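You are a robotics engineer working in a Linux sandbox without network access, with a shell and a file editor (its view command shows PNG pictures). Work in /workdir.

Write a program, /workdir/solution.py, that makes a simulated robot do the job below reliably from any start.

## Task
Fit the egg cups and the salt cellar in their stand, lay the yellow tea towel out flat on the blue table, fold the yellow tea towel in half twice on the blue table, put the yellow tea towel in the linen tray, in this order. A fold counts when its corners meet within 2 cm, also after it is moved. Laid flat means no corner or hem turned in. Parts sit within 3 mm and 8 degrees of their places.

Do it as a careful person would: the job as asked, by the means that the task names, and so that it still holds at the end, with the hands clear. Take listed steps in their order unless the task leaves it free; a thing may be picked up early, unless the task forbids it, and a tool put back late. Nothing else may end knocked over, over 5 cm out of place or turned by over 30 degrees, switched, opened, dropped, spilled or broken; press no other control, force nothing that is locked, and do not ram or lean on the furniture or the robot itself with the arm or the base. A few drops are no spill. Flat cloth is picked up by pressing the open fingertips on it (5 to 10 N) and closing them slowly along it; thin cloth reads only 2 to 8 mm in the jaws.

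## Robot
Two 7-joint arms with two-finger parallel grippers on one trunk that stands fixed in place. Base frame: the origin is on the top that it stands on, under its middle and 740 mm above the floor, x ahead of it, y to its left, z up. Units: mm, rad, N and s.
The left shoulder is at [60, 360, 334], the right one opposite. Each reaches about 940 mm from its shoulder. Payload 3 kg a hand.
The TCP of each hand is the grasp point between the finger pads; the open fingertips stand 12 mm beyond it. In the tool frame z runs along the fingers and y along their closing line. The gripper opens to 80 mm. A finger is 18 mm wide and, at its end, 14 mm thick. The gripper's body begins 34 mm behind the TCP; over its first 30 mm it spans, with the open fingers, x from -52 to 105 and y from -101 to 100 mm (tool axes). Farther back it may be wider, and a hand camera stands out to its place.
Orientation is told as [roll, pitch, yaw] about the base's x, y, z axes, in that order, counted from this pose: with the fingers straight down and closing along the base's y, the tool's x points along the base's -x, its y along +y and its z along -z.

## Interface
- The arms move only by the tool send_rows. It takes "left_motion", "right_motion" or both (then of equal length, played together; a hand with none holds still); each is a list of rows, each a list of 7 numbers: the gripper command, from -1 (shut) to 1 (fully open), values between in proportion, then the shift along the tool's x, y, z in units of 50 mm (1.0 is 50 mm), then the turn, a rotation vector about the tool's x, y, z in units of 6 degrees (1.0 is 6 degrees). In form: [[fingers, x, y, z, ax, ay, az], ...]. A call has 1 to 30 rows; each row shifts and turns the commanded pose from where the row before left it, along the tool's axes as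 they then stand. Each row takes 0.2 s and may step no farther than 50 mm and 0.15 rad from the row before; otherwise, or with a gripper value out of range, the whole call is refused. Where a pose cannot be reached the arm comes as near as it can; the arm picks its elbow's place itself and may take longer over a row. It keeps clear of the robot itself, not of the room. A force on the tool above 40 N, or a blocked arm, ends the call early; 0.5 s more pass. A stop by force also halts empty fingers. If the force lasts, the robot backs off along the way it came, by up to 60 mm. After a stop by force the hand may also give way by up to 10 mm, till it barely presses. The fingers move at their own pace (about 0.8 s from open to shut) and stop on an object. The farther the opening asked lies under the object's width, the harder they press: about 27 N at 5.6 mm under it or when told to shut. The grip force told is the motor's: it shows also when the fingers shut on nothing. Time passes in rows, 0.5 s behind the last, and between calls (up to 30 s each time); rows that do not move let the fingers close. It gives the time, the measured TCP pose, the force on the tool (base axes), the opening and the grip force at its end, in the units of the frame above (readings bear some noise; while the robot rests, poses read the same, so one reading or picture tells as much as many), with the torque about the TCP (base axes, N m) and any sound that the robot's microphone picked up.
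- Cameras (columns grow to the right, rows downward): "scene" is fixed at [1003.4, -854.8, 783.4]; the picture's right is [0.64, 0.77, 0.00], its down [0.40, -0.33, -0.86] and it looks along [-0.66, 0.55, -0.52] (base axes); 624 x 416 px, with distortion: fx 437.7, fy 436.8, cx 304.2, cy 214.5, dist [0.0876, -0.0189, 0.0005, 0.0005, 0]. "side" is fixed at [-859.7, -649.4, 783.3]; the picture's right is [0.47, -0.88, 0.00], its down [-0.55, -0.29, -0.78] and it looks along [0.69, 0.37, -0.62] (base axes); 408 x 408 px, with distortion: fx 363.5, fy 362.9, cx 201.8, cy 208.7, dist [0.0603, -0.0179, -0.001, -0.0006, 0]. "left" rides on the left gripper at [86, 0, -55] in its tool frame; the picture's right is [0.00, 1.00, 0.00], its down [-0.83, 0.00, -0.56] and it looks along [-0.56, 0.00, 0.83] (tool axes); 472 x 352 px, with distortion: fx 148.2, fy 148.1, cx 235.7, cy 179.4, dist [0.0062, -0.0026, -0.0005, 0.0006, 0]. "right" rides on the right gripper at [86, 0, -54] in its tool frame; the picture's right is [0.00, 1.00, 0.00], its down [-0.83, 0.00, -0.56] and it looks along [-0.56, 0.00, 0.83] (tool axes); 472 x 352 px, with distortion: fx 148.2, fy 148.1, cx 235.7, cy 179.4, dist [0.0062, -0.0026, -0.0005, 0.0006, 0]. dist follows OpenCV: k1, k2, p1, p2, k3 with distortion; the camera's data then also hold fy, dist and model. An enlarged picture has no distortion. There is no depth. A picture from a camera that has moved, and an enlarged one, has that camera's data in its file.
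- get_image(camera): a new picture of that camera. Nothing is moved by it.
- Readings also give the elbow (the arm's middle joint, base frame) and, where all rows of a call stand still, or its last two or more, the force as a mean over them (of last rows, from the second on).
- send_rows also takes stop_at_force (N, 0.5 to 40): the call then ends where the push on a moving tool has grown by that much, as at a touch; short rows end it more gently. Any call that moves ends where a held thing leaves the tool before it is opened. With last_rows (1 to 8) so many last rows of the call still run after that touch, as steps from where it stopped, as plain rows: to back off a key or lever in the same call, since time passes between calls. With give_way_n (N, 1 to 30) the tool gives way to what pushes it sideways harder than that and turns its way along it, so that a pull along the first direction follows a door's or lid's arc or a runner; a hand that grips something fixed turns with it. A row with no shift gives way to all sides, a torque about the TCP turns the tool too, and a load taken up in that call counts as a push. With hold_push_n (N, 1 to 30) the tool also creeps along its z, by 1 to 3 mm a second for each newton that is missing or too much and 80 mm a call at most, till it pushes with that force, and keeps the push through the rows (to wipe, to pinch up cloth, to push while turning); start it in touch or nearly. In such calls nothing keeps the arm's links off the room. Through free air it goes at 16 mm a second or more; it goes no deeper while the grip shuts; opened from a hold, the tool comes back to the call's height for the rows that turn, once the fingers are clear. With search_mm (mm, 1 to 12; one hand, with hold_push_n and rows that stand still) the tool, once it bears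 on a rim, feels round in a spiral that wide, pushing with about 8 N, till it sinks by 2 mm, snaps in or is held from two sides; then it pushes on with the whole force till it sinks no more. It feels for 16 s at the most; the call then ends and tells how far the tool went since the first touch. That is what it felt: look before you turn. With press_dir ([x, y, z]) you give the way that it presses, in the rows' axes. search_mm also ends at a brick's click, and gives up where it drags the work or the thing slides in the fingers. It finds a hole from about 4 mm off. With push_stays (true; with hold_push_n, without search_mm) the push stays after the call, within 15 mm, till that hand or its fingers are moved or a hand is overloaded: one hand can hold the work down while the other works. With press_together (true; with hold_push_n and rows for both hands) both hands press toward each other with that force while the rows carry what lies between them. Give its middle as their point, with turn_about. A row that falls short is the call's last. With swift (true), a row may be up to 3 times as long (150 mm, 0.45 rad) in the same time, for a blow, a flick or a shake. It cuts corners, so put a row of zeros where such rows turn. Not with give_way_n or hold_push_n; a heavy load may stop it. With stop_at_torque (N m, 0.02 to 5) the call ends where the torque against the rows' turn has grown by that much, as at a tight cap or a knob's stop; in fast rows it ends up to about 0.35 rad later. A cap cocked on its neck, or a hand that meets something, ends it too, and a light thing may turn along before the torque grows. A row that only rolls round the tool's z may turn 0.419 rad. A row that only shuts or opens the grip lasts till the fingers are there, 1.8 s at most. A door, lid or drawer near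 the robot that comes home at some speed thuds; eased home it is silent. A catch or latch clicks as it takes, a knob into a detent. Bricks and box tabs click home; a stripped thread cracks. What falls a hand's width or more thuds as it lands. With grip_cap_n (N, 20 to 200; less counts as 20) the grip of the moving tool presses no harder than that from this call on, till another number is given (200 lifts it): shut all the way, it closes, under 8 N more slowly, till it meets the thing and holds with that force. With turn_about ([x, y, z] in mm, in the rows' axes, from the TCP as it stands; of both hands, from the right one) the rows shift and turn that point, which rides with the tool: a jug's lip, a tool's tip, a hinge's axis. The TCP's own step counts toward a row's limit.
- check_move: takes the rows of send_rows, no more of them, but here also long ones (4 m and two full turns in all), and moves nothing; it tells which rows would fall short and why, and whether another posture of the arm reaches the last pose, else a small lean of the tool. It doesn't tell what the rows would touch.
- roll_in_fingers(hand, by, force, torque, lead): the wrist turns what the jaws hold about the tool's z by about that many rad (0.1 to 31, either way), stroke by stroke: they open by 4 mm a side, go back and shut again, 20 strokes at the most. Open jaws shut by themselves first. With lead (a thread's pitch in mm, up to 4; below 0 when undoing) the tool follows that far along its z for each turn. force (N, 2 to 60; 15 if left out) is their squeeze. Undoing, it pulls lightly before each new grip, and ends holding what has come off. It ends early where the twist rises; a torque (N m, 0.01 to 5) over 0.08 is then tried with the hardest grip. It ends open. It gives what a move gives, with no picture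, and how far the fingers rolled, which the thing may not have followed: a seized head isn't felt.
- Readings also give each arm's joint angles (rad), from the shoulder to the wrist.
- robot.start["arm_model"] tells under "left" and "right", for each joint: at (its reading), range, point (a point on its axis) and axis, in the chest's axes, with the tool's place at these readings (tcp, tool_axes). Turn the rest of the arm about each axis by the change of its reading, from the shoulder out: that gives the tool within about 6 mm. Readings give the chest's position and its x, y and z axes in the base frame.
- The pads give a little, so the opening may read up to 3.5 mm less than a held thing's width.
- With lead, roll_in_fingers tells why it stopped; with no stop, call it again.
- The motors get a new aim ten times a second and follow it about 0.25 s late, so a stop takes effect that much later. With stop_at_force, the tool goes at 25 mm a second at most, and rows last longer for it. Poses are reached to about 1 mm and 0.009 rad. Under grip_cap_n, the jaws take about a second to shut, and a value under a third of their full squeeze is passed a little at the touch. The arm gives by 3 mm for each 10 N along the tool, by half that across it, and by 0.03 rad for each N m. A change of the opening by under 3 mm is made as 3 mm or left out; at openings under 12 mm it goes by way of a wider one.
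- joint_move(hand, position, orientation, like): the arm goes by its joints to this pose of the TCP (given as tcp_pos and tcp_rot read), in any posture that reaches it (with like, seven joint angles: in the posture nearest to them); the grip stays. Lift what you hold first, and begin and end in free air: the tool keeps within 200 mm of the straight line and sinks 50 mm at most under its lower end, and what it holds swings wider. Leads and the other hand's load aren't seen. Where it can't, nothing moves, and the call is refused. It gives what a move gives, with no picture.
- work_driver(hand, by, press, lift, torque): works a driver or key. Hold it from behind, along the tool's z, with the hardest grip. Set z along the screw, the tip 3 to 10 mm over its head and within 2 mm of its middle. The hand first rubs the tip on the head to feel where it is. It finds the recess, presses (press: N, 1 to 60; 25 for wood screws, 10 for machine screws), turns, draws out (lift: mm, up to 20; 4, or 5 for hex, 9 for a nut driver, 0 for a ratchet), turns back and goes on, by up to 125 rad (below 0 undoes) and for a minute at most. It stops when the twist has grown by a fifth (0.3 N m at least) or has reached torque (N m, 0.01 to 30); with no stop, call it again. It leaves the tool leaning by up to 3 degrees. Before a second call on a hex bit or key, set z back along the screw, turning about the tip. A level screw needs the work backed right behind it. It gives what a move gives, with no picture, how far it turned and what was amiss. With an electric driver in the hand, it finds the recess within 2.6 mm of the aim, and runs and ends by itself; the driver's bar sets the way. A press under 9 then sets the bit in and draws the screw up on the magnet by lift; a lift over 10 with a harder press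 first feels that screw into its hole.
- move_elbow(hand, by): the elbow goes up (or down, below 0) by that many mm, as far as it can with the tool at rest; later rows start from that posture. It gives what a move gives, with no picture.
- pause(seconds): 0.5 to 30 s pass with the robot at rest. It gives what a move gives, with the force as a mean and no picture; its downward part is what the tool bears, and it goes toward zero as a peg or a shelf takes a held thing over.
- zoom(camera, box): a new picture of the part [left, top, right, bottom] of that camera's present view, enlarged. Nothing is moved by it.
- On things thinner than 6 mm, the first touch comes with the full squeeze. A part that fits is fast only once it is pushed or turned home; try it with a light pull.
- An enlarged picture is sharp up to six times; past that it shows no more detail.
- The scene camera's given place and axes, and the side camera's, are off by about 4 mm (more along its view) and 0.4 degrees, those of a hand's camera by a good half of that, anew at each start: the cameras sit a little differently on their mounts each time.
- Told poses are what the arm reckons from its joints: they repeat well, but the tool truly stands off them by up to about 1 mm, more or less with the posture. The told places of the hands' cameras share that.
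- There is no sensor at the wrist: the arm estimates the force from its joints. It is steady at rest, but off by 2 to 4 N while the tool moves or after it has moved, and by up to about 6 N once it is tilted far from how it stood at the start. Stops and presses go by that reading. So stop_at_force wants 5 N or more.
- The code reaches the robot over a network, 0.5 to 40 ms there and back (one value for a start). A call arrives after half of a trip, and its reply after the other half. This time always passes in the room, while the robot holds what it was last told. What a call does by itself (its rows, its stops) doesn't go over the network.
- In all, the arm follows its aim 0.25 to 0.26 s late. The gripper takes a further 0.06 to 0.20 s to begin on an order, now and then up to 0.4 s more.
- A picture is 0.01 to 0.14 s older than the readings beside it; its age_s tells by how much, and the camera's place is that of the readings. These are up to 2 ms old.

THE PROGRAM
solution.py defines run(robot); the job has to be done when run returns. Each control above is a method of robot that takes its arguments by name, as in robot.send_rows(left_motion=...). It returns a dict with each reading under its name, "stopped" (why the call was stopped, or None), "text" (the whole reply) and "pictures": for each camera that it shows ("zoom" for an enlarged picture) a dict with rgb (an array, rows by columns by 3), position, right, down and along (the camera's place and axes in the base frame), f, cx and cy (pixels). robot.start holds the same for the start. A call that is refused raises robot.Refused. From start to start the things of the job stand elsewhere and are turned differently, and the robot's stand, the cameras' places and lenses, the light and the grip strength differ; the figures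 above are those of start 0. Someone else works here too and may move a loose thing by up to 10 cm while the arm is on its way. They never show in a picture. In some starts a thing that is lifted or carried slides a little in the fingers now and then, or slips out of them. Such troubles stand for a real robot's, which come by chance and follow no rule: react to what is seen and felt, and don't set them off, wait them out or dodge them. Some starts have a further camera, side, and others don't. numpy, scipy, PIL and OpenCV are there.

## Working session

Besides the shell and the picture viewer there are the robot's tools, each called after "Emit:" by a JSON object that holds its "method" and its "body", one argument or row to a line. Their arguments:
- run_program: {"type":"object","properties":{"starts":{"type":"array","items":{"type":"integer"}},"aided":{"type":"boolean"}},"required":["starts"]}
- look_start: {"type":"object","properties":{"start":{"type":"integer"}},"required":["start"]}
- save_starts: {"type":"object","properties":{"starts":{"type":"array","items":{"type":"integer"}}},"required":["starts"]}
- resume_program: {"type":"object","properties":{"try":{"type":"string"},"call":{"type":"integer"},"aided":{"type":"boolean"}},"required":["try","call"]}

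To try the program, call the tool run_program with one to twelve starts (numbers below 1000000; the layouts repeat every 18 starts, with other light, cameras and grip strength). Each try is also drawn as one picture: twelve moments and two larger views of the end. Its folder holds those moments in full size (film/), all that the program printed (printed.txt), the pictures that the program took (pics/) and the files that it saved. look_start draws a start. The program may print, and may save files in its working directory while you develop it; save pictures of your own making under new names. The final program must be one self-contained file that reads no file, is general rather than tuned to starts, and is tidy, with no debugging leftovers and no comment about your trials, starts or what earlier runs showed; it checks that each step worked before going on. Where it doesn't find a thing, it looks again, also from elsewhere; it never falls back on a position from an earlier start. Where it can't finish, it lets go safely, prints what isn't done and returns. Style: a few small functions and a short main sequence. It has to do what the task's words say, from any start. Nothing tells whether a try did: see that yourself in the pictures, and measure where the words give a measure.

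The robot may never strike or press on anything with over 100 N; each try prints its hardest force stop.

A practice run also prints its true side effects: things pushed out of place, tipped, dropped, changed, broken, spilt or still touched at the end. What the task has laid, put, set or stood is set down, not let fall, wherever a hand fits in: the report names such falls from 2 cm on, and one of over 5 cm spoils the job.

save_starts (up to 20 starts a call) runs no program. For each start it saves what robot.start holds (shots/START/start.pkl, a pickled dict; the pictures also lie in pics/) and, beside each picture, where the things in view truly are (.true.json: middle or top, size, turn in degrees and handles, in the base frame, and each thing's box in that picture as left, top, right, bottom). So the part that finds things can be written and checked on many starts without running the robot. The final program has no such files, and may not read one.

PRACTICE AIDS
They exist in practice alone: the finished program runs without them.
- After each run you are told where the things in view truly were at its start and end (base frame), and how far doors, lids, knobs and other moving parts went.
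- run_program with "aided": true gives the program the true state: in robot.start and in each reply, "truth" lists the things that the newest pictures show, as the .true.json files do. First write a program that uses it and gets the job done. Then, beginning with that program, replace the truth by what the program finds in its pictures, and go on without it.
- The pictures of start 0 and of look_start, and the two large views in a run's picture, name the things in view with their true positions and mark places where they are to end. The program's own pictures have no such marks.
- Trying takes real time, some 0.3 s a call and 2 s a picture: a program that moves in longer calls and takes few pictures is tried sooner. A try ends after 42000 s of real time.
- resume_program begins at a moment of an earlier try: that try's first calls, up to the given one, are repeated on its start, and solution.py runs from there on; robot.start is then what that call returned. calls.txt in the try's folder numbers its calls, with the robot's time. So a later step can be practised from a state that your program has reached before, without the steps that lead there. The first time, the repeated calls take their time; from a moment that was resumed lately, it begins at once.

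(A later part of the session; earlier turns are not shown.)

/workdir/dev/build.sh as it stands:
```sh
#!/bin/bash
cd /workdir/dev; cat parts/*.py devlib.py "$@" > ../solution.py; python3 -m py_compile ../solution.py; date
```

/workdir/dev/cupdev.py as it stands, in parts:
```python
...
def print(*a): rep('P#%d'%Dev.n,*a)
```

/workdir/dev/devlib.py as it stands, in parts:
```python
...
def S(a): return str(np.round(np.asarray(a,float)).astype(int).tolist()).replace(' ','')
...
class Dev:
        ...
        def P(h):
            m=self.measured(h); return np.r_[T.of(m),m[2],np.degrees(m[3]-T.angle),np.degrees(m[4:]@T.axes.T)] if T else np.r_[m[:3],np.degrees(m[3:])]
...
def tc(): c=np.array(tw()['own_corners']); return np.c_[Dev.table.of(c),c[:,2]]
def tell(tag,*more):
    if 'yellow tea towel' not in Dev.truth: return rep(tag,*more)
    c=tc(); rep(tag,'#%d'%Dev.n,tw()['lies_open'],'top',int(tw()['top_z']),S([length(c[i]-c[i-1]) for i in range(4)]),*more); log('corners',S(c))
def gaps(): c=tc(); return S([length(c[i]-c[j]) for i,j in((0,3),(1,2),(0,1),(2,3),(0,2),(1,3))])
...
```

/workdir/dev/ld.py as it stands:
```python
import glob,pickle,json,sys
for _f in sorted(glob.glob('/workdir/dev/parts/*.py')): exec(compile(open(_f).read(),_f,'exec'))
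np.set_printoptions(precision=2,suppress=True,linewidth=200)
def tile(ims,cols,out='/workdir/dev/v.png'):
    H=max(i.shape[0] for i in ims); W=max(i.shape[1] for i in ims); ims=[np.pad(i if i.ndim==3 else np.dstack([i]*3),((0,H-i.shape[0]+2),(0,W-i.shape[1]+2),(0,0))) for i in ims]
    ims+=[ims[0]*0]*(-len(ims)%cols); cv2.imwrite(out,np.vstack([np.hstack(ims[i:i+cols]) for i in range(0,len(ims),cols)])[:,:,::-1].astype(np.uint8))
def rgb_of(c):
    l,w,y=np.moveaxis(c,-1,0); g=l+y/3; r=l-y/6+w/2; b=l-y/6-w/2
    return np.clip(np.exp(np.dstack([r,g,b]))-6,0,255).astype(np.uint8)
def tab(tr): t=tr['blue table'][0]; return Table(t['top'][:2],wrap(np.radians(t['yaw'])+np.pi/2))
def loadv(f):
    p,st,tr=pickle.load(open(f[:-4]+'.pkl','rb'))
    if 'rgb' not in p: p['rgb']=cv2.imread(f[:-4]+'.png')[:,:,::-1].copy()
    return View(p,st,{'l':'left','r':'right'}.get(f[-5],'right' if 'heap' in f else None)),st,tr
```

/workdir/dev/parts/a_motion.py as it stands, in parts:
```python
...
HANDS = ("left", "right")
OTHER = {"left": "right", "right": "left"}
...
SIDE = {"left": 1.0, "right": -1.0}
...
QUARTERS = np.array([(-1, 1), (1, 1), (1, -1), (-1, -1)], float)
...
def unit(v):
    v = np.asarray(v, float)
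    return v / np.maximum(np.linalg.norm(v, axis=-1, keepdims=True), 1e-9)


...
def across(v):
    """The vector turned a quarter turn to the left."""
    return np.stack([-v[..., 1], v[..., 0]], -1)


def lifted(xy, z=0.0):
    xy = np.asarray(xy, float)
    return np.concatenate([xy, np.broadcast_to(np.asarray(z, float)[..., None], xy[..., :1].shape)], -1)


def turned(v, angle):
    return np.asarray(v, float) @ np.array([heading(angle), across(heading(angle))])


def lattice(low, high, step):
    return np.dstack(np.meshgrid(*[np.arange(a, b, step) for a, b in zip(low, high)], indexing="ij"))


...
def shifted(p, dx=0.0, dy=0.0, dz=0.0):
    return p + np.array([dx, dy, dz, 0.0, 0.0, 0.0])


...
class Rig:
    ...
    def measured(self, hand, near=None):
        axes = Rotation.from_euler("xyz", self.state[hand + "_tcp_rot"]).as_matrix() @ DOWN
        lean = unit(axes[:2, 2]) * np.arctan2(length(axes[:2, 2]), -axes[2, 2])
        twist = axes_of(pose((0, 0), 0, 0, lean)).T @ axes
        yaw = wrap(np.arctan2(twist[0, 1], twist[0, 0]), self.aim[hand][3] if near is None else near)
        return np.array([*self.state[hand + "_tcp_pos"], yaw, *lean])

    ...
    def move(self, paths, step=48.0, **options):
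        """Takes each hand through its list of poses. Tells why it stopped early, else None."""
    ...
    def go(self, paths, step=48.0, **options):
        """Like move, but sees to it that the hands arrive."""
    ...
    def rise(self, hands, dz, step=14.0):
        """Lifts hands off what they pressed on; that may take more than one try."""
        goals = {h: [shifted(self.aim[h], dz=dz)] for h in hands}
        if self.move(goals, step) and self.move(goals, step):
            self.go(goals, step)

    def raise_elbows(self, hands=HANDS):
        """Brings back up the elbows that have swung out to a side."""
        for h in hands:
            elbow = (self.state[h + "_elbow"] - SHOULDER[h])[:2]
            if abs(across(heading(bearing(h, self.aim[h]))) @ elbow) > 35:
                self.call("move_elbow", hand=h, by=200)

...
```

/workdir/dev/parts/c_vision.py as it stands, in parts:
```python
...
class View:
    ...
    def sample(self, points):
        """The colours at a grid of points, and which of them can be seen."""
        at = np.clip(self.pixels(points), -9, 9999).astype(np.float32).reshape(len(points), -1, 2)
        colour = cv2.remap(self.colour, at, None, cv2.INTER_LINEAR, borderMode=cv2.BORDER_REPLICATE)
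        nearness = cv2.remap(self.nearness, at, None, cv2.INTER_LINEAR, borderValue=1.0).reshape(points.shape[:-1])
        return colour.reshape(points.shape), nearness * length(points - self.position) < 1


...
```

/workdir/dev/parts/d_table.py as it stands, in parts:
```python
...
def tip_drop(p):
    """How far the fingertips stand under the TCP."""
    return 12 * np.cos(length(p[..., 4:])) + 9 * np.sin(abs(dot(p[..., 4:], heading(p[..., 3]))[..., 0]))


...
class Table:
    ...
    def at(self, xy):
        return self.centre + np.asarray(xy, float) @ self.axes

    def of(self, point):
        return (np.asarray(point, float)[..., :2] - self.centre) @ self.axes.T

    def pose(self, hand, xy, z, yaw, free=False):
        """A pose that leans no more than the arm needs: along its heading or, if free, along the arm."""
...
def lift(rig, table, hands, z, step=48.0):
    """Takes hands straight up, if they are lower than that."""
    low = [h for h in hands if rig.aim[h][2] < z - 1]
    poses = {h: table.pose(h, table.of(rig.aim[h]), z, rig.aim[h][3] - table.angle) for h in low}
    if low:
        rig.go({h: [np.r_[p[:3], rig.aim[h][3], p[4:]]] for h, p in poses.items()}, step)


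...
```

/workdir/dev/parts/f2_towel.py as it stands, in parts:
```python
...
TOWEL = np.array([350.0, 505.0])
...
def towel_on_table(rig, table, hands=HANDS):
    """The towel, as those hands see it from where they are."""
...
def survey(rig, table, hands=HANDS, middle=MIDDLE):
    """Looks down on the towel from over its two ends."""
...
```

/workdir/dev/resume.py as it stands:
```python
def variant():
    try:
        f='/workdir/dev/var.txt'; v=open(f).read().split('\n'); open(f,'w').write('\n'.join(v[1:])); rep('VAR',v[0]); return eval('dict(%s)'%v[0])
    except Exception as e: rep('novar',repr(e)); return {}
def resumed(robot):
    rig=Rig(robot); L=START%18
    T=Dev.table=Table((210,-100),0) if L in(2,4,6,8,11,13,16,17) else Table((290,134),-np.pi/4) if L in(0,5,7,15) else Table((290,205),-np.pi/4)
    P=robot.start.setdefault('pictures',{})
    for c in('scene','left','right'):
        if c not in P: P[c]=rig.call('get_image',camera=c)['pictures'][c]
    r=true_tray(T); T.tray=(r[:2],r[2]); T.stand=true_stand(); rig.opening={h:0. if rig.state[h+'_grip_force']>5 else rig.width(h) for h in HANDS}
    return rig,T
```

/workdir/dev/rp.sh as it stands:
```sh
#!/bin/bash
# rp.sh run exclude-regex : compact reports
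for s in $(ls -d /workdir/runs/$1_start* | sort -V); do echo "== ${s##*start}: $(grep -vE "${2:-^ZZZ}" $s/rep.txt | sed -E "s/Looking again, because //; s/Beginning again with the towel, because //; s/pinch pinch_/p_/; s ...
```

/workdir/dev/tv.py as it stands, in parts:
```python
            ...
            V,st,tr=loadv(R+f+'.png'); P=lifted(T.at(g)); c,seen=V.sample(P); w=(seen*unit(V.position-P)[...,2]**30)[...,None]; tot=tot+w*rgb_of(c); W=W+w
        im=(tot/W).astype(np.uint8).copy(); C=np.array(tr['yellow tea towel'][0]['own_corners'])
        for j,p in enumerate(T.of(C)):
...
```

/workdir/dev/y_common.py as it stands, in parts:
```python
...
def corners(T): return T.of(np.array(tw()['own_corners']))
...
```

View /workdir/dev/v.png

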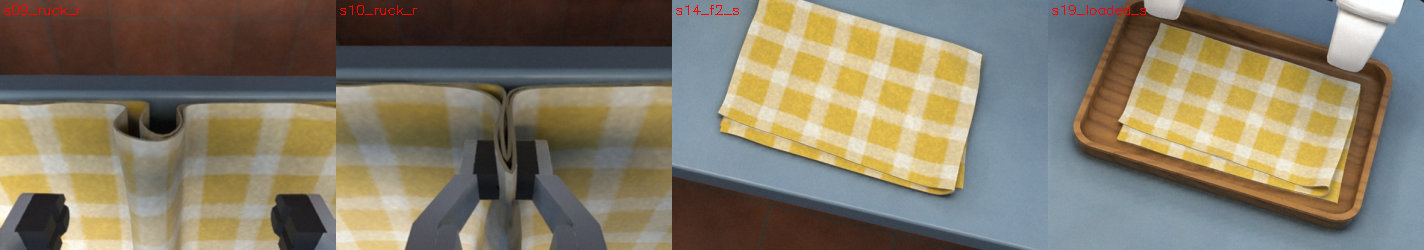

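```bash
cd /workdir/dev && for s in /workdir/runs/029_start*; do echo "== ${s##*start}: $(awk '/^tray/{f=1} f' $s/rep.txt | grep -vE '^pinch|^tray' | sed -E 's/ top [0-9]+//; s/ err.*//; s/Beginning again with the towel, because //' | cut -c1-70 | tr '\n' ';')"; done
```

```text
== 108: sv #288 0.25 [346,122,442,104] A0.24 [364,133] mis16;span 570;!40 N  #322 pinch_tip;!41 N  #332 pinch_tip;!52 N  #342 pinch_tip;span 500;!60 N  #383 lay_out;P#383 stopped in row 7 (left hand): the force on the tool passed its l;sv #389 0.27 [353,186,245,87] A0.23 [366,111] mis26;span 585;!40 N  #424 pinch_tip;span 346;P#451 the hands do not hold the long edge of the towel [348,371,280,35;t 717;EXC #455 Trouble('the towel is not folded') ['do_job', 'fold_towel'];
== 109: sv #210 0.34 [349,116,428,193] A0.31 [346,174] mis21;span 585;!53 N  #243 pinch_tip;P#243 stopped in row 3 (left hand): the force on the tool passed its l;sv #250 0.51 [480,346,422,259] A0.54 [199,481] mis109;P#254 a hand cannot get to its place [480,422,346,259,619,183];t 414;EXC #256 Trouble('the towel is not folded') ['do_job', 'fold_towel'];
== 110: 
== 111: sv #201 0.33 [425,147,338,124] A0.29 [431,136] mis31;span 494;sv #232 0.43 [332,197,401,309] A0.44 [147,475] mis74;P#255 the towel is not to be seen [314,122,162,280,93,319];sv #262 0.16 [124,169,136,50] A0.16 [206,117] mis30;!52 N  #267 pinch_tip;span 514;sv #292 0.44 [405,263,369,270] A0.47 [92,499] mis50;span 570;!49 N  #327 pinch_tip;!40 N  #328 pinch_tip;!46 N  #337 pinch_tip;span 482;sv #375 0.94 [488,344,516,314] A0.98 [343,483] mis21;sv #387 0.95 [491,343,509,331] A0.99 [338,491] mis16;sv #400 0.95 [504,348,497,328] A0.99 [339,494] mis10;span 487;sv #419 0.96 [494,329,486,343] A1.04 [354,504] mis11;sv #437 0.51 [6,353,6,352] A0.53 [258,349] mis5;FOLD [6,6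,353,352,359,346];sv #457 0.27 [4,16,47,51] A0.28 [181,241] mis10;P#457 the corners of the folded towel do not meet [4,47,16,51,54,13];t 795;EXC #459 Trouble('the towel is not folded') ['do_job', 'fold_towel'];
== 112: 
== 113: sv #198 0.24 [242,144,306,130] A0.23 [310,97] mis27;span 585;span 478;sv #258 0.96 [497,341,505,324] A1.00 [339,504] mis19;span 500;sv #278 0.99 [517,339,490,350] A1.00 [340,516] mis14;span 500;sv #298 0.98 [502,328,504,350] A1.02 [345,506] mis18;span 500;sv #319 0.98 [512,339,495,346] A0.97 [333,511] mis12;span 492;sv #341 0.99 [501,322,503,350] A1.02 [340,501] mis9;span 500;sv #361 0.9 [511,306,499,320] A0.97 [330,514] mis13;P#361 the towel does not lie flat [511,499,306,320,609,579];sv #366 0.9 [511,306,499,320] A0.97 [333,512] mis12;span 500;sv #387 0.88 [516,300,485,282] A0.88 [301,509] mis5;span 491;sv #409 1.0 [503,333,505,352] A1.02 [342,504] mis11;span 500;sv #432 0.91 [510,306,496,321] A0.97 [329,514] mis14;span 494;sv #455 0.98 [501,334,505,354] A1.02 [342,502] mis9;!52 N  #461 pinch_middle;sv #467 0.91 [463,341,457,354] A0.95 [347,460] mis8;sv #488 0.51 [34,354,11,354] A0.53 [259,345] mis5;FOLD [34,11,354,354,344,363];sv #510 0.35 [210,42,197,21] A0.34 [201,252] mis44;P#510 the corners of the folded towel do not meet [210,197,42,21,232,1;t 910;EXC #512 Trouble('the towel is not folded') ['do_job', 'fold_towel'];
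== 114: sv #197 0.4 [407,92,438,103] A0.35 [408,149] mis26;span 537;sv #227 0.37 [386,221,353,268] A0.37 [59,500] mis20;span 585;!40 N  #280 pinch_tip;P#280 stopped in row 3 (left hand): the force on the tool passed its l;sv #287 0.58 [467,338,502,307] A0.63 [335,400] mis97;span 499;sv #306 0.57 [497,339,506,346] A0.61 [349,394] mis73;span 499;sv #327 0.58 [508,343,494,318] A0.61 [331,419] mis81;span 499;sv #345 0.57 [484,298,475,317] A0.61 [312,410] mis65;!45 N  #350 pinch_corners;sv #356 0.58 [484,300,476,316] A0.62 [311,412] mis66;span 499;sv #377 0.56 [502,339,479,332] A0.60 [339,393] mis79;P#377 the towel does not lie flat [502,479,339,332,545,235];t 586;EXC #379 Trouble('the towel is not folded') ['do_job', 'fold_towel'];
== 115: sv #182 0.4 [326,83,379,139] A0.39 [390,153] mis29;span 585;!44 N  #215 pinch_tip;span 490;sv #265 0.96 [513,322,484,351] A0.99 [335,497] mis11;sv #277 0.96 [505,326,495,352] A0.99 [335,499] mis8;span 500;sv #297 0.98 [508,348,506,336] A1.03 [352,509] mis8;!49 N  #303 pinch_middle;sv #309 0.97 [501,349,506,339] A1.02 [356,505] mis8;sv #327 0.51 [3,355,8,349] A0.53 [257,352] mis3;FOLD [3,8,355,349,349,355];sv #347 0.35 [171,47,243,31] A0.34 [203,248] mis27;P#347 the corners of the folded towel do not meet [171,243,47,31,199,2;t 579;EXC #349 Trouble('the towel is not folded') ['do_job', 'fold_towel'];
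== 116: sv #174 0.27 [312,62,340,60] A0.27 [341,110] mis24;span 585;!40 N  #208 pinch_tip;P#208 stopped in row 1 (left hand): the force on the tool passed its l;sv #215 0.58 [507,273,477,310] A0.60 [301,432] mis97;span 500;sv #238 0.52 [496,306,491,333] A0.53 [319,394] mis74;P#238 the towel does not lie flat [496,491,306,333,534,265];t 341;EXC #240 Trouble('the towel is not folded') ['do_job', 'fold_towel'];
== 117: sv #216 0.33 [333,71,380,93] A0.31 [387,109] mis30;span 492;sv #246 0.47 [493,113,509,109] A0.50 [153,508] mis6;P#259 the towel is not to be seen [102,87,92,98,8,145];sv #266 0.14 [121,61,87,147] A0.09 [181,86] mis24;P#279 the towel is not to be seen [127,125,127,102,182,142];t 459;EXC #283 Trouble('the towel is not folded') ['do_job', 'fold_towel'];
```

```bash
cd /workdir/dev && cat parts/e2_parts.py parts/e3_fit.py cupdev.py
```

```text
# ---------------------------------------------------------------- seeing the cups and the salt cellar

def probe(view, grid, floor, offsets):
    """The colours at points set off from a grid: away from the camera, to its left and up. Also, where all are seen."""
    away = unit(grid - view.position[:2])[..., None, :]
    offsets = np.asarray(offsets, float)
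    points = grid[..., None, :] + away * offsets[:, :1] + across(away) * offsets[:, 1:2]
    colour, seen = view.sample(lifted(points, floor + offsets[:, 2]))
    return colour, seen.all(-1)


def rings(radii, z, angles):
    return np.vstack([lifted(radius * heading(angles), z) for radius in radii])


def cup_score(view, grid, floor):
    """How much each point looks like the place of an egg cup: a white rim that is darker within."""
    colour, seen = probe(view, grid, floor, rings((17.5, 21.5, 26), 52, np.arange(12) * np.pi / 6))
    inner, rim, outer = np.split(colour, 3, axis=-2)
    paler = np.tanh(np.minimum(rim[..., 0] - inner[..., 0], length((rim - outer)[..., :2])) / 0.2)
    return (paler.mean(-1) - paler.std(-1) / 2) * seen * (abs(rim[..., 1:].mean(-2)).max(-1) < 0.4)


def salt_score(view, grid, floor):
    """How much each point looks like the place of the salt cellar: a barrel, bluer than the table, under a metal cap."""
    barrel = [(-14, 0, 33), (-13, 0, 43), (-12, 0, 51), (-10, 7, 48), (-10, -7, 48), (-11, 8, 38), (-11, -8, 38)]
    beside = [(0, v, z) for v in (-19, 19) for z in (22, 32, 42)]
    foot_and_cap = [(-19, 0, 0), (-16, 9, 0), (-16, -9, 0), (-11, 0, 62), (-9, 6, 61), (-9, -6, 61)]
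    colour, seen = probe(view, grid, floor, barrel + beside + foot_and_cap)
    around = colour[..., 7:, 1].reshape(*seen.shape, 4, 3).mean(-1).min(-1, keepdims=True)
    around = np.minimum(around, np.percentile(view.colour[..., 1], 20) + 0.1 + 0.3 * (floor > 0))
    return np.tanh((around - colour[..., :7, 1]).mean(-1) / 0.3) * seen


class Kind:
    """A kind of part: how it is told and how surely, where it is gripped, and the radii of its foot and its hole."""

    def __init__(self, name, score, doubt, height, grip, opening, foot, hole):
        self.name, self.score, self.doubt, self.height, self.grip = name, score, doubt, height, grip
        self.opening, self.foot, self.hole = opening, foot, hole

    def find(self, view, grid, floor):
        """The points of a grid where such a part stands, each with its score; the plainest first."""
        scores = self.score(view, grid, floor)
        found = []
        while scores.max() > 0.45:
            near = length(grid - grid.reshape(-1, 2)[scores.argmax()])
            weights = np.maximum(0, scores - 0.85 * scores.max()) * (near < 15)
            found.append((scores.max(), (grid * weights[..., None]).sum((0, 1)) / weights.sum()))
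            scores[near < 46] = 0
        return found

    def balls(self, xy, floor):
        radius = 24.0 if self is CUP else 16.0
        return np.array([(*xy, floor + z, radius) for z in (radius, self.height + 3 - radius)])


CUP = Kind("an egg cup", cup_score, doubt=4.5, height=52.0, grip=45.0, opening=66.0, foot=16.0, hole=17.5)
SALT = Kind("the salt cellar", salt_score, doubt=7.0, height=70.0, grip=62.0, opening=52.0, foot=12.5, hole=14.0)
STAND_TOP, HOLE_FLOOR = 16.0, 8.0


def round_edge(view, guess, reach, z, radius, spread, weights=None):
    """The middle of a round edge, told from its side toward the camera: by any change, or by these weights of colour."""
    grid = lattice(guess - reach, guess + reach, reach / 24)
    colour, _ = probe(view, grid, z, rings((radius - 0.5, radius + 0.5), 0, np.pi + np.linspace(-spread, spread, 25)))
    change = np.subtract(*np.split(colour, 2, axis=-2))
    scores = np.tanh((length(change[..., :2]) if weights is None else change @ weights) / 0.15).mean(-1)
    return grid.reshape(-1, 2)[ndimage.gaussian_filter(scores, 1).argmax()]


def square(xy, reach, z):
    return lifted(xy + QUARTERS * reach, z)


def holes_of(stand, kind):
    centre, angle = stand
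    return centre + turned(QUARTERS * 40 if kind is CUP else np.zeros((1, 2)), angle)


class Part:
    def __init__(self, kind, xy, floor=0.0):
        self.kind, self.xy, self.floor = kind, xy, floor


class Setting:
    """The stand, the parts that sit in it and those that do not, as far as the views show them."""

    def __init__(self, table, views):
        grid = table.at(lattice((-260, -615), (370, 200), 2.0))
        off_tray = lambda points: inside(table.of(points), *table.tray, TRAY_HALF) < -20
        *self.stand, plain = STAND.find(views, lambda g, _: (inside(table.of(g), 0, 0, TABLE_HALF) > 40) & off_tray(g))
        floor = np.where(inside(grid, *self.stand, STAND.half) > 0, HOLE_FLOOR, 0.0)[..., None]
        parts = []
        for kind, count in ((CUP, 4), (SALT, 1)):
            count += len(parts)
            sightings = [(score - length(xy - view.position[:2]) / 3000, xy)
                         for view in views for score, xy in kind.find(view, grid, floor)]
            for _, xy in sorted(sightings, key=lambda sighting: -sighting[0]):
                if len(parts) < count and off_tray(xy) and all(length(xy - p.xy) > 35 for p in parts):
                    seated = length(holes_of(self.stand, kind) - xy).min() < kind.doubt + 4
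                    parts.append(Part(kind, xy, HOLE_FLOOR if seated else STAND_TOP * (inside(xy, *self.stand, STAND.half) > 0)))
        self.seated = [p for p in parts if p.floor == HOLE_FLOOR]
        self.loose = [p for p in parts if p.floor != HOLE_FLOOR]
        self.whole = plain > 0.3 and len(parts) == 5

    def things(self, but=None):
        return [p.kind.balls(p.xy, p.floor) for p in self.loose + self.seated if p is not but]

    def free_holes(self, kind):
        return [hole for hole in holes_of(self.stand, kind) if all(length(hole - p.xy) > 25 for p in self.seated)]


def survey_parts(rig, table, first):
    """Looks at the parts from more and more sides, till all of them are found."""
    rest(rig, table, "left")
    foot = table.of(SHOULDER["right"])
    way = angle_of(np.array([100.0, -200.0]) - foot)
    field = lifted(table.at([(x, y) for x in (-150, 380) for y in (-600, 0)]))
    views = []
    for turn in np.roll((0.0, -0.9, 1.2, 0.5, -0.45), first):
        if hover(rig, table, "right", foot + 310 * heading(way + turn), 380, way + turn + np.pi):
            views.append(look(rig, "right", field))
            setting = Setting(table, views)
            if setting.whole:
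                return setting
    if not views:
        raise Trouble("the right arm cannot get over the parts")
    return Setting(table, views + fixed_views(rig, field))


# ---------------------------------------------------------------- fitting the parts in their stand

PITCHES = np.array([0.0, 0.2, -0.2, 0.4, -0.4, 0.6, -0.6, 0.8, -0.8])
FITTING_PITCHES = 4
NEAREST_HOLE = 160.0


class Reach:
    """A way for a hand to come down on a point: its pose there, its posture above, and what that costs."""

    def __init__(self, hand, low, joints, cost):
        self.hand, self.low, self.joints, self.cost = hand, low, joints, cost

    def approach(self, rig, table):
        rest(rig, table, OTHER[self.hand])
        if not travel(rig, table, self.hand, self.joints):
            return False
        self.low[3] = wrap(self.low[3], rig.aim[self.hand][3])
        return rig.can({self.hand: [self.low]})


def backed(low):
    """A pose above another, from which the fingers point at it."""
    return shifted(low, dz=80.0) - np.concatenate([85 * axes_of(low)[..., :2, 2], 0 * low[..., 2:]], -1)


def reaches(rig, table, hand, xy, z, things, slant=False, pitches=PITCHES):
    """For each pitch of the hand, the best way to come down on a point: straight down or, slanting, along the fingers."""
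    low = np.array([pitched(xy, z, yaw, pitch) for pitch in pitches for yaw in YAWS])
    ways = np.stack([backed(low), low] if slant else [shifted(low, dz=80.0), low, backed(low)], 1)
    joints, costs = Space(table, hand, rest_posture(table, OTHER[hand]), things).best_postures(ways)
    costs = costs + np.nan_to_num(abs(joints[:, 6] - joints_of(rig, hand)[6])) + 15 * np.repeat(abs(pitches), len(YAWS))
    best = costs.reshape(len(pitches), -1).argmin(1) + np.arange(len(pitches)) * len(YAWS)
    return [Reach(hand, low[k], joints[k], costs[k]) for k in best]


def free_spot(table, setting, part):
    """A bare place on the table that both hands reach with ease."""
    grid = lattice((100, -200), (320, 200), 10.0).reshape(-1, 2)
    others = [p.xy for p in setting.loose + setting.seated if p is not part] + [*holes_of(setting.stand, CUP)]
    room = np.minimum(length(grid[:, None] - table.of(others)).min(1), 30 - inside(grid, *table.tray, TRAY_HALF))
    return table.at(grid[np.argmin(length(grid - [200, -50]) + 5 * np.maximum(0, 130 - room))])


def choose_reaches(rig, table, setting, part, hole):
    """Ways to take a part and bring it to a hole or, if that is too awkward, to a free spot. The best come first."""
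    kind, things, spot = part.kind, setting.things(part), free_spot(table, setting, part)
    options = []
    for hand in HANDS:
        idle = 8 * (length(joints_of(rig, hand) - rest_posture(table, hand)) < 0.2)
        takes = reaches(rig, table, hand, part.xy, part.floor + kind.grip, things, slant=True)
        if hole is not None:
            puts = reaches(rig, table, hand, hole, HOLE_FLOOR + kind.grip, things, pitches=PITCHES[:FITTING_PITCHES])
            options += [(take.cost + put.cost + idle, take, put, True) for take, put in zip(takes, puts)]
        if length(spot - part.xy) > 40:
            puts = reaches(rig, table, hand, spot, kind.grip, things)
            options += [(take.cost + put.cost + idle + 40, take, put, False) for take, put in zip(takes, puts)]
    return [option[1:] for option in sorted(options, key=lambda option: option[0]) if option[0] < 160]


def look_closely(rig, hand, part, reach):
    """Where a part stands, if it is still within that reach of where it was seen."""
    view = look(rig, hand, square(part.xy, reach + 45, 30))
    found = part.kind.find(view, lattice(part.xy - reach, part.xy + reach, 0.6), part.floor)
    if not found:
        raise Trouble(f"{part.kind.name} is no longer where it was")
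    return found[0][1]


def take_part(rig, part, reach):
    hand, low, high = reach.hand, reach.low, rig.aim[reach.hand]
    low[:2] = part.xy = look_closely(rig, hand, part, 28.0)
    rig.opening[hand] = part.kind.opening
    rig.go({hand: [shifted(low, *(-45 * axes_of(low)[:, 2]))]}, step=16.0)
    if rig.move({hand: [low]}, stop_at_force=10.0):
        raise Trouble(f"the fingers met something on their way to {part.kind.name}")
    rig.grip([hand], 0.0)
    rig.go({hand: [shifted(low, dz=14), high]}, step=24.0)
    check_part(rig, hand)


def check_part(rig, hand):
    if rig.width(hand) < 15:
        raise Trouble("the part is not in the fingers")


def release_part(rig, hand, kind):
    """Opens the fingers and takes them up along their own line."""
    low = rig.aim[hand] = rig.measured(hand)
    rig.grip([hand], min(rig.width(hand) + 12, kind.opening))
    rig.go({hand: [shifted(low, dz=24), backed(low)]}, step=24.0)


def set_down(rig, hand, kind, low):
    """Lowers a part till it stands on whatever is under it."""
    rig.move({hand: [shifted(low, dz=14)]}, step=24.0, stop_at_force=12.0)
    rig.move({hand: [shifted(low, dz=-1)]}, step=3.0, stop_at_force=6.0)
    release_part(rig, hand, kind)


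def refit_stand(rig, hand, setting):
    view = look(rig, hand, square(setting.stand[0], 90, STAND_TOP))
    centre, angle, plain = STAND.fit([view], *setting.stand)
    if plain < 0.25 or length(centre - setting.stand[0]) > 18:
        raise Trouble("the stand is no longer where it was")
    setting.stand = centre, angle
    return view


def nearest(points, xy):
    return points[np.argmin(length(points - xy))]


def seat_part(rig, setting, kind, reach):
    """Brings the foot of the part over its hole, by seeing the two together, and lowers it in."""
    hand, low, hang = reach.hand, reach.low, kind.grip
    view = refit_stand(rig, hand, setting)
    hole = round_edge(view, nearest(holes_of(setting.stand, kind), low[:2]), 6.0, STAND_TOP, kind.hole, 2.2, [-1.0, 0.0, 0.0])
    tcp = rig.measured(hand)
    offset = round_edge(look(rig, hand, square(tcp[:2], 30, tcp[2] - hang)), tcp[:2], 8.0, tcp[2] - hang, kind.foot, 1.3) - tcp[:2]
    for attempt in range(4):
        rig.go({hand: [np.r_[hole - offset, STAND_TOP + hang + 10, low[3:]]]}, step=20.0)
        check_part(rig, hand)
        hole = round_edge(look(rig, hand, square(hole, 30, STAND_TOP)), hole, 3.0, STAND_TOP, kind.hole, 1.2, [-1.0, 0.0, 0.0])
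        aim = np.r_[hole - offset + 1.2 * (attempt > 0) * heading(low[3] + 2.1 * attempt), STAND_TOP + hang + 3, low[3:]]
        rig.go({hand: [aim]}, step=4.0)
        rig.aim[hand] = rig.measured(hand)
        rig.move({hand: [aim, shifted(aim, dz=HOLE_FLOOR - STAND_TOP - 3.5)]}, step=2.0, stop_at_force=6.0)
        if rig.measured(hand)[2] - hang < HOLE_FLOOR + 3:
            break
    release_part(rig, hand, kind)
    refit_stand(rig, hand, setting)
    part = Part(kind, nearest(holes_of(setting.stand, kind), hole), HOLE_FLOOR)
    seen = look_closely(rig, hand, part, 14.0)
    if length(seen - part.xy) < kind.doubt:
        setting.seated.append(part)
    else:
        setting.loose.insert(0, Part(kind, seen, STAND_TOP - 3))


def move_part(rig, table, setting, part, hole):
    """Takes a part to a hole or, with none or if it cannot go there directly, to a free spot."""
    for take, put, direct in choose_reaches(rig, table, setting, part, hole)[:8]:
        space = Space(table, take.hand, rest_posture(table, OTHER[take.hand]))
        if space.way(take.joints, put.joints) and take.approach(rig, table):
            break
    else:
        raise Trouble(f"no arm can get at {part.kind.name}")
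    hand, kind = take.hand, part.kind
    take_part(rig, part, take)
    try:
        if not put.approach(rig, table):
            raise Trouble(f"the arm cannot bring {kind.name} to its place")
        check_part(rig, hand)
        if direct:
            setting.loose.remove(part)
            return seat_part(rig, setting, kind, put)
    except Trouble:
        if rig.holds(hand) and take.approach(rig, table):
            set_down(rig, hand, kind, take.low)
        raise
    set_down(rig, hand, kind, put.low)
    part.xy, part.floor = put.low[:2], 0.0


def ease_stand(rig, table, setting):
    """Draws the stand a little away from an arm's foot, if its holes are too near that for any hand."""
    centre, angle = setting.stand
    foot = nearest(np.array([SHOULDER[h][:2] for h in HANDS]), centre)
    way = unit(centre - foot)
    shift = min(NEAREST_HOLE - length(holes_of(setting.stand, CUP) - foot).min(), 42 - table.eased)
    if shift < 8 or setting.seated:
        return
    for part in setting.loose:
        if inside(part.xy, centre + shift * way, angle, STAND.half) > -(35 if part.kind is CUP else 75):
            move_part(rig, table, setting, part, None)
    point = centre + 42 * heading(wrap(angle, angle_of(way), np.pi / 2))
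    options = [r for h in HANDS for r in reaches(rig, table, h, point, STAND_TOP + 13, setting.things(), pitches=PITCHES[:1])]
    reach = next((r for r in sorted(options, key=lambda r: r.cost) if r.cost < 160 and r.approach(rig, table)), None)
    if reach:
        hand = reach.hand
        refit_stand(rig, hand, setting)
        rig.opening[hand] = 0.0
        rig.go({hand: [shifted(reach.low, dz=3)]}, step=16.0)
        rig.move({hand: [shifted(reach.low, dz=-3)]}, step=1.0, stop_at_force=5.0)
        rig.move({hand: [rig.aim[hand]] * 3 + [shifted(rig.aim[hand], *(shift * way * k)) for k in np.linspace(0.1, 1, 10)]}, hold_push_n=7.0)
        drawn = (rig.measured(hand) - reach.low)[:2]
        rig.aim[hand] = rig.measured(hand)
        rig.grip([hand], 0.0)
        rig.shift([hand], dz=110, step=24.0)
        rig.grip([hand], CUP.opening)
        setting.stand, table.eased = (centre + drawn, angle), table.eased + length(drawn)
        refit_stand(rig, hand, setting)


def fill_stand(rig, table):
    """Fits all the parts, the cups first and beginning with the holes nearest to the right arm's foot."""
    setting = survey_parts(rig, table, 0)
    for attempt in range(1, 8):
        try:
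            ease_stand(rig, table, setting)
            for _ in range(10):
                if not setting.loose:
                    break
                part = min(setting.loose, key=lambda p: (-p.floor, p.kind is SALT, length(p.xy - setting.stand[0])))
                hole = nearest(np.array(setting.free_holes(part.kind)), part.xy if part.floor else SHOULDER["right"][:2])
                move_part(rig, table, setting, part, hole)
        except Trouble as trouble:
            print("Looking again, because", trouble)
            for hand in HANDS:
                if rig.aim[hand][2] < 120:
                    release_part(rig, hand, CUP)
        setting = survey_parts(rig, table, attempt // 2)
        if len(setting.seated) == 5:
            table.stand, table.obstacles = setting.stand, np.vstack([table.obstacles, *setting.things()])
            return
    raise Trouble("not all the parts sit in their stand")
def truth_of(kind): return np.array([t['centre'] for t in Dev.truth['banded egg cup' if kind is CUP else 'blue salt cellar']])
def true_stand(): t=Dev.truth['egg cup stand'][0]; return np.array(t['centre'][:2]),np.radians(t['yaw'])
def perr(kind,xy): P=truth_of(kind)[:,:2]; return (nearest(P,xy)-xy)
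def F1(a): return str(np.round(np.asarray(a,float),1).tolist()).replace(' ','')
def w_sp(st,rig,T,*a):
    rep('survey #%d t%d'%(Dev.n,rig.state['t']),st.whole,'stand',S(st.stand[0]-true_stand()[0]),'seated',len(st.seated),'loose',*['%s%d'%('c' if p.kind is CUP else 's',length(perr(p.kind,p.xy))) for p in st.loose])
watch('survey_parts',w_sp)
watch('look_closely',lambda r,rig,h,p,reach: log('close',F1(perr(p.kind,r)),F1(r-p.xy)))
watch('take_part',lambda r,rig,p,re: log('took',re.hand,'cost',int(re.cost),'w',rig.width(re.hand)))
watch('round_edge',lambda r,v,g,reach,z,rad,*a: log('edge',rad,F1(r-g),'true',F1(nearest(holes_of(true_stand(),CUP if rad>15 else SALT),r)-r if z==STAND_TOP else perr(CUP if rad>15 else SALT,r))))
watch('refit_stand',lambda r,rig,h,st: log('refit',F1(st.stand[0]-true_stand()[0]),F1(np.degrees(wrap(st.stand[1]-true_stand()[1],0,np.pi/2)))))
def w_seat(r,rig,st,kind,re):
    P=truth_of(kind); k=np.argmin(length(P[:,:2]-re.low[:2])); rep('seat #%d'%Dev.n,re.hand[0],'p%.1f'%length(re.low[4:]),len(st.seated),'off %.0f z%d'%(length(holes_of(true_stand(),kind)-P[k,:2]).min(),P[k,2]))
watch('seat_part',w_seat)
watch('set_down',lambda r,rig,h,kind,low: rep('set_down #%d'%Dev.n,h[0],S(Dev.table.of(low))))
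watch('ease_stand',lambda r,rig,T,st: log("eased",T.eased))
watch('move_part'); watch('choose_reaches',lambda r,*a: log('options',[(t.hand[0],round(length(t.low[4:]),1),int(t.cost),int(p.cost),d) for t,p,d in r[:8]]))
watch('travel',lambda r,*a: r or log('NO WAY'))
def print(*a): rep('P#%d'%Dev.n,*a)
```

```bash
cd /workdir/dev && cat tv.py; cat > cv.py <<'EOF'
from ld import *
# cv.py cols run:start:regex ... : close views of the true corners in hand pictures
import re
ims=[]
for a in sys.argv[2:]:
    r,s,lo,hi=a.split(':')
    for f in sorted(glob.glob(f'/workdir/runs/{r}_start{s}/s*_[lr].png'),key=lambda f:int(re.findall(r'/s(\d+)_',f)[-1])):
        n=int(re.findall(r'/s(\d+)_',f)[-1])
        if not int(lo)<=n<=int(hi): continue
        v,st,tr=loadv(f)
        if 'yellow tea towel' not in tr: continue
        T=tab(tr); C=np.array(tr['yellow tea towel'][0]['own_corners']); c=T.of(C)
        if tr['yellow tea towel'][0]['lies_open']<.85: continue
        for k in np.argsort(c[:,0]):
            if (c[k,1]>c[:,1].mean())!=(f[-5]=='l'): continue
            g=lattice(c[k]-45,c[k]+45,.6); col,seen=v.sample(lifted(T.at(g),3.)); im=np.ascontiguousarray(rgb_of(col)); cv2.circle(im,(75,75),2,(255,0,0),-1)
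            cv2.putText(im,f'{s}:{n} z{C[k,2]:.0f}',(2,12),0,.4,(0,0,0)); ims.append(im)
print(len(ims)); tile(ims,int(sys.argv[1]))
EOF
python3 cv.py 8 029:115:0:200 029:111:0:200 | tail -1
```

```text
# tv.py run:start:from-to ... -> rectified top views of the surveys
exec(open('/workdir/dev/ld.py').read()); import re,util
ims=[]; step=float(sys.argv[2])
for a in sys.argv[3:]:
    r,s,rg=a.split(':'); R='/workdir/runs/%s_start%s/'%(r,s); ranges=[[int(x) for x in (q+'-'+q).split('-')[:2]] for q in rg.split(',')]; L=[(int(m[1]),m[2]) for m in re.finditer(r'^#(\d+) (s\d+_\S*_[lr])$',open(R+'log.txt').read(),re.M)]
    T=tab({t['name']:[t] for t in util.truth(int(s)%18)}); groups=[]
    for n,f in L:
        if groups and groups[-1][-1][0]==n-1: groups[-1].append((n,f))
        else: groups.append([(n,f)])
    for G in groups:
        if not any(lo<=n<=hi for lo,hi in ranges for n,_ in G) or 'tray' in G[0][1] and 'load' not in G[0][1]: continue
        g=lattice((-60,-230),(400,430),step); tot=0; W=1e-12
        for n,f in G:
            V,st,tr=loadv(R+f+'.png'); P=lifted(T.at(g)); c,seen=V.sample(P); w=(seen*unit(V.position-P)[...,2]**30)[...,None]; tot=tot+w*rgb_of(c); W=W+w
        im=(tot/W).astype(np.uint8).copy(); C=np.array(tr['yellow tea towel'][0]['own_corners'])
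        for j,p in enumerate(T.of(C)):
            q=tuple(((p-[-60,-230])/step)[::-1].astype(int).tolist()); cv2.circle(im,q,1,(255,0,0),-1); cv2.putText(im,'%d'%j,(q[0]+3,q[1]),0,.35,(255,0,0),1)
        cv2.putText(im,'%s #%d'%(s,G[-1][0]),(2,12),0,.45,(255,255,255),1); ims.append(im)
tile(ims,int(sys.argv[1])); print(len(ims))Traceback (most recent call last):
  File "/workdir/dev/cv.py", line 12, in <module>
    T=tab(tr); C=np.array(tr['yellow tea towel'][0]['own_corners']); c=T.of(C)
  File "/workdir/dev/ld.py", line 10, in tab
    def tab(tr): t=tr['blue table'][0]; return Table(t['top'][:2],wrap(np.radians(t['yaw'])+np.pi/2))
                   ~~^^^^^^^^^^^^^^
KeyError: 'blue table'
```

View /workdir/dev/v.png

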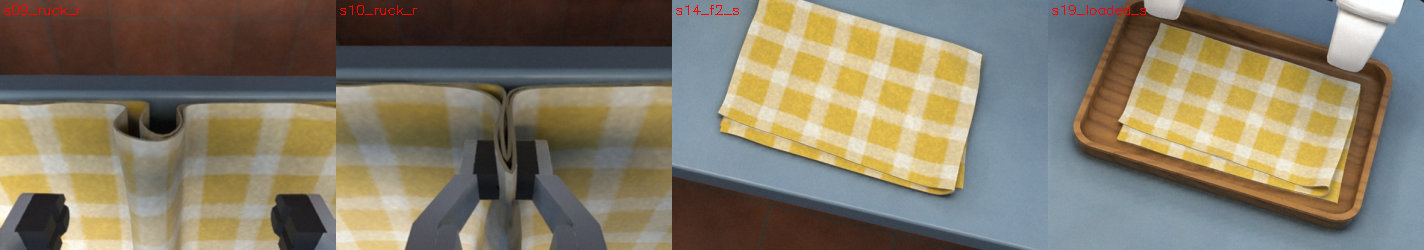

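```bash
cd /workdir/dev && sed -i "s/^import re/import re,util/; s/T=tab(tr);/T=tab({t['name']:[t] for t in util.truth(int(s)%18)});/" cv.py && rm v.png && python3 cv.py 8 029:115:0:200 029:111:0:200 | tail -1
```

```text
32
```

View /workdir/dev/v.png

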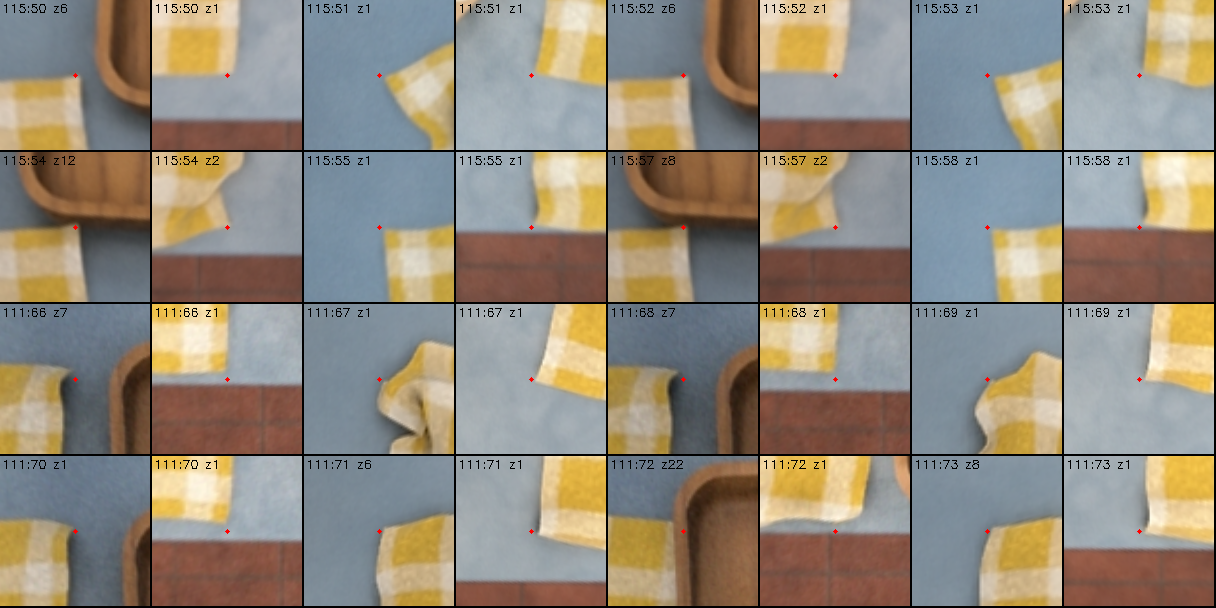

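```bash
cd /workdir/dev && sed -i 's/lattice(c\[k\]-45,c\[k\]+45,.6)/lattice(c[k]+unit(c.mean(0)-c[k])*35-60,c[k]+unit(c.mean(0)-c[k])*35+60,.85)/; s/cv2.circle(im,(75,75),2/cv2.circle(im,tuple(((c[k]-g[0,0])\/.85)[::-1].astype(int).tolist()),2/' cv.py && python3 cv.py 8 029:113:0:200 | tail -1
```

```text
48
```

View /workdir/dev/v.png

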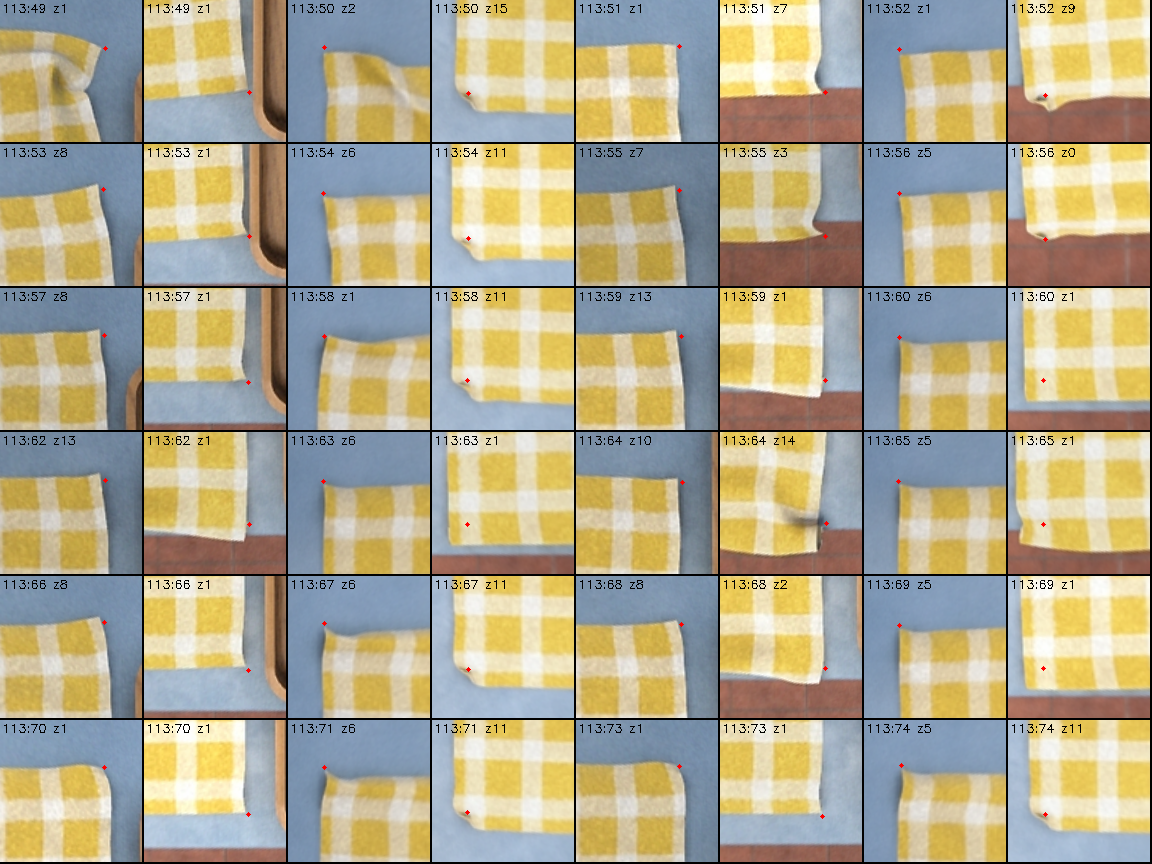

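```bash
cd /workdir/dev && cat > e29.py <<'EOF'
def ideal(patch,size):
    c=patch.corners.mean(0); corners, I = patch.corners - c, QUARTERS * size / 2
    turn = np.arctan2((across(I) * corners).sum(), (I * corners).sum()); return c+turned(I,turn),turn
def stroke(rig,T,h,start,end,pin):
    o=OTHER[h]; P={k:T.pose(k,xy,15,-SIDE[k]*np.pi/2) for k,xy in((h,end),(o,pin))}
    for k,p in P.items(): p[2]=tip_drop(p)+5; rig.opening[k]=0.
    way=(end-start)@T.axes; P[h]=shifted(P[h],*-way)
    rig.go({k:[shifted(p,dz=90)] for k,p in P.items()}); rig.raise_elbows(); rig.go({k:[shifted(p,dz=20)] for k,p in P.items()},step=20.); rig.move({k:[p] for k,p in P.items()},step=6.)
    rig.move({o:[P[o]]*6},hold_push_n=9.,push_stays=True)
    rig.move({h:[P[h]]*4+[shifted(P[h],*way)]},step=7.,hold_push_n=V.get('F',3.))
    rig.aim.update({k:rig.measured(k) for k in P}); rig.rise([h],30); rig.rise([o],30); lift(rig,T,HANDS,100)
@guarded
def run(robot):
    global V
    V=variant(); rig,T=resumed(robot); patch=towel_on_table(rig,T); tell('before',S(tc()))
    C,turn=ideal(patch,TOWEL)
    for k,h in ((0,'left'),(1,'left'),(2,'right'),(3,'right')):
        out=unit(turned(QUARTERS[k],turn)); stroke(rig,T,h,C[k]-out*75,C[k]+out*3,C[k]-out*V.get('pin',400)*[.75,1])
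    survey(rig,T); tell('after',S(tc()))
EOF
./build.sh cupdev.py clothdev.py resume.py e29.py; printf 'F=3.\nF=3.\n' > var.txt
```

```text
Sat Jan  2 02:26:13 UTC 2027
```

Emit:
{"method": "resume_program", "body": {
  "try": "029_start113",
  "call": 258,
  "aided": true
}}

```text
start 113: the program ran to its end; ended at 435 s after 33 calls; force stops 0; side effects: none; picture: runs/045_start113/film.png
truly, at the start (base frame, mm): egg cup stand middle [236.0, -296.0, 8.0], turned -54.0 degrees; banded egg cup middle [-79.0, -190.0, 26.0], turned 78.0 degrees; banded egg cup middle [120.0, -208.0, 26.0], turned -65.0 degrees; banded egg cup middle [291.0, -156.0, 26.0], turned 69.0 degrees; banded egg cup middle [9.0, -153.0, 26.0], turned 153.0 degrees; blue salt cellar middle [151.0, 100.0, 35.0], turned -172.0 degrees; yellow tea towel middle [-337.0, -369.0, 19.0], its own corners [[-174.0, -391.0, 1.0], [-298.0, -404.0, 1.0], [-361.0, -320.0, 13.0], [-448.0, -516.0, 1.0]], 27% lying open; blue table top [290.0, 134.0, 0.0], turned -135.0 degrees; linen tray inside top [637.0, 301.0, 5.0], turned -150.0 degrees
truly, at the end (base frame, mm): egg cup stand middle [259.0, -289.0, 8.0], turned -55.0 degrees; banded egg cup middle [315.0, -298.0, 34.0], turned 3.0 degrees; banded egg cup middle [250.0, -344.0, 34.0], turned -95.0 degrees; banded egg cup middle [204.0, -279.0, 34.0], turned 143.0 degrees; banded egg cup middle [269.0, -232.0, 34.0], turned -117.0 degrees; blue salt cellar middle [259.0, -289.0, 43.0], turned -172.0 degrees; yellow tea towel middle [416.0, 130.0, 13.0], its own corners [[269.0, 102.0, 1.0], [333.0, 184.0, 1.0], [573.0, 31.0, 1.0], [546.0, 79.0, 12.0]], 23% lying open; blue table top [290.0, 134.0, 0.0],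 turned -135.0 degrees; linen tray inside top [781.0, 355.0, 5.0], turned -135.0 degrees; linen tray middle [781.0, 355.0, 15.0], turned 45.0 degrees
```

```bash
cd /workdir/dev && ./rp.sh 045 'ZZ' 200; rm -f v.png; python3 cv.py 8 045:113:4:200
```

```text
== 113: VAR F=3.;before #5 0.22 top 64 [256,105,284,56] [[35,-33,1],[-4,64,1],[273,127,1],[220,144,11]];EXC #33 Trouble('a hand cannot get to its place') ['stroke', 'go'];
0Traceback (most recent call last):
  File "/workdir/dev/cv.py", line 18, in <module>
    print(len(ims)); tile(ims,int(sys.argv[1]))
                     ~~~~^^^^^^^^^^^^^^^^^^^^^^
  File "/workdir/dev/ld.py", line 5, in tile
    H=max(i.shape[0] for i in ims); W=max(i.shape[1] for i in ims); ims=[np.pad(i if i.ndim==3 else np.dstack([i]*3),((0,H-i.shape[0]+2),(0,W-i.shape[1]+2),(0,0))) for i in ims]
ValueError: max() iterable argument is empty
```

View /workdir/dev/v.png

```text
The path /workdir/dev/v.png does not exist. Please provide a valid path.
```

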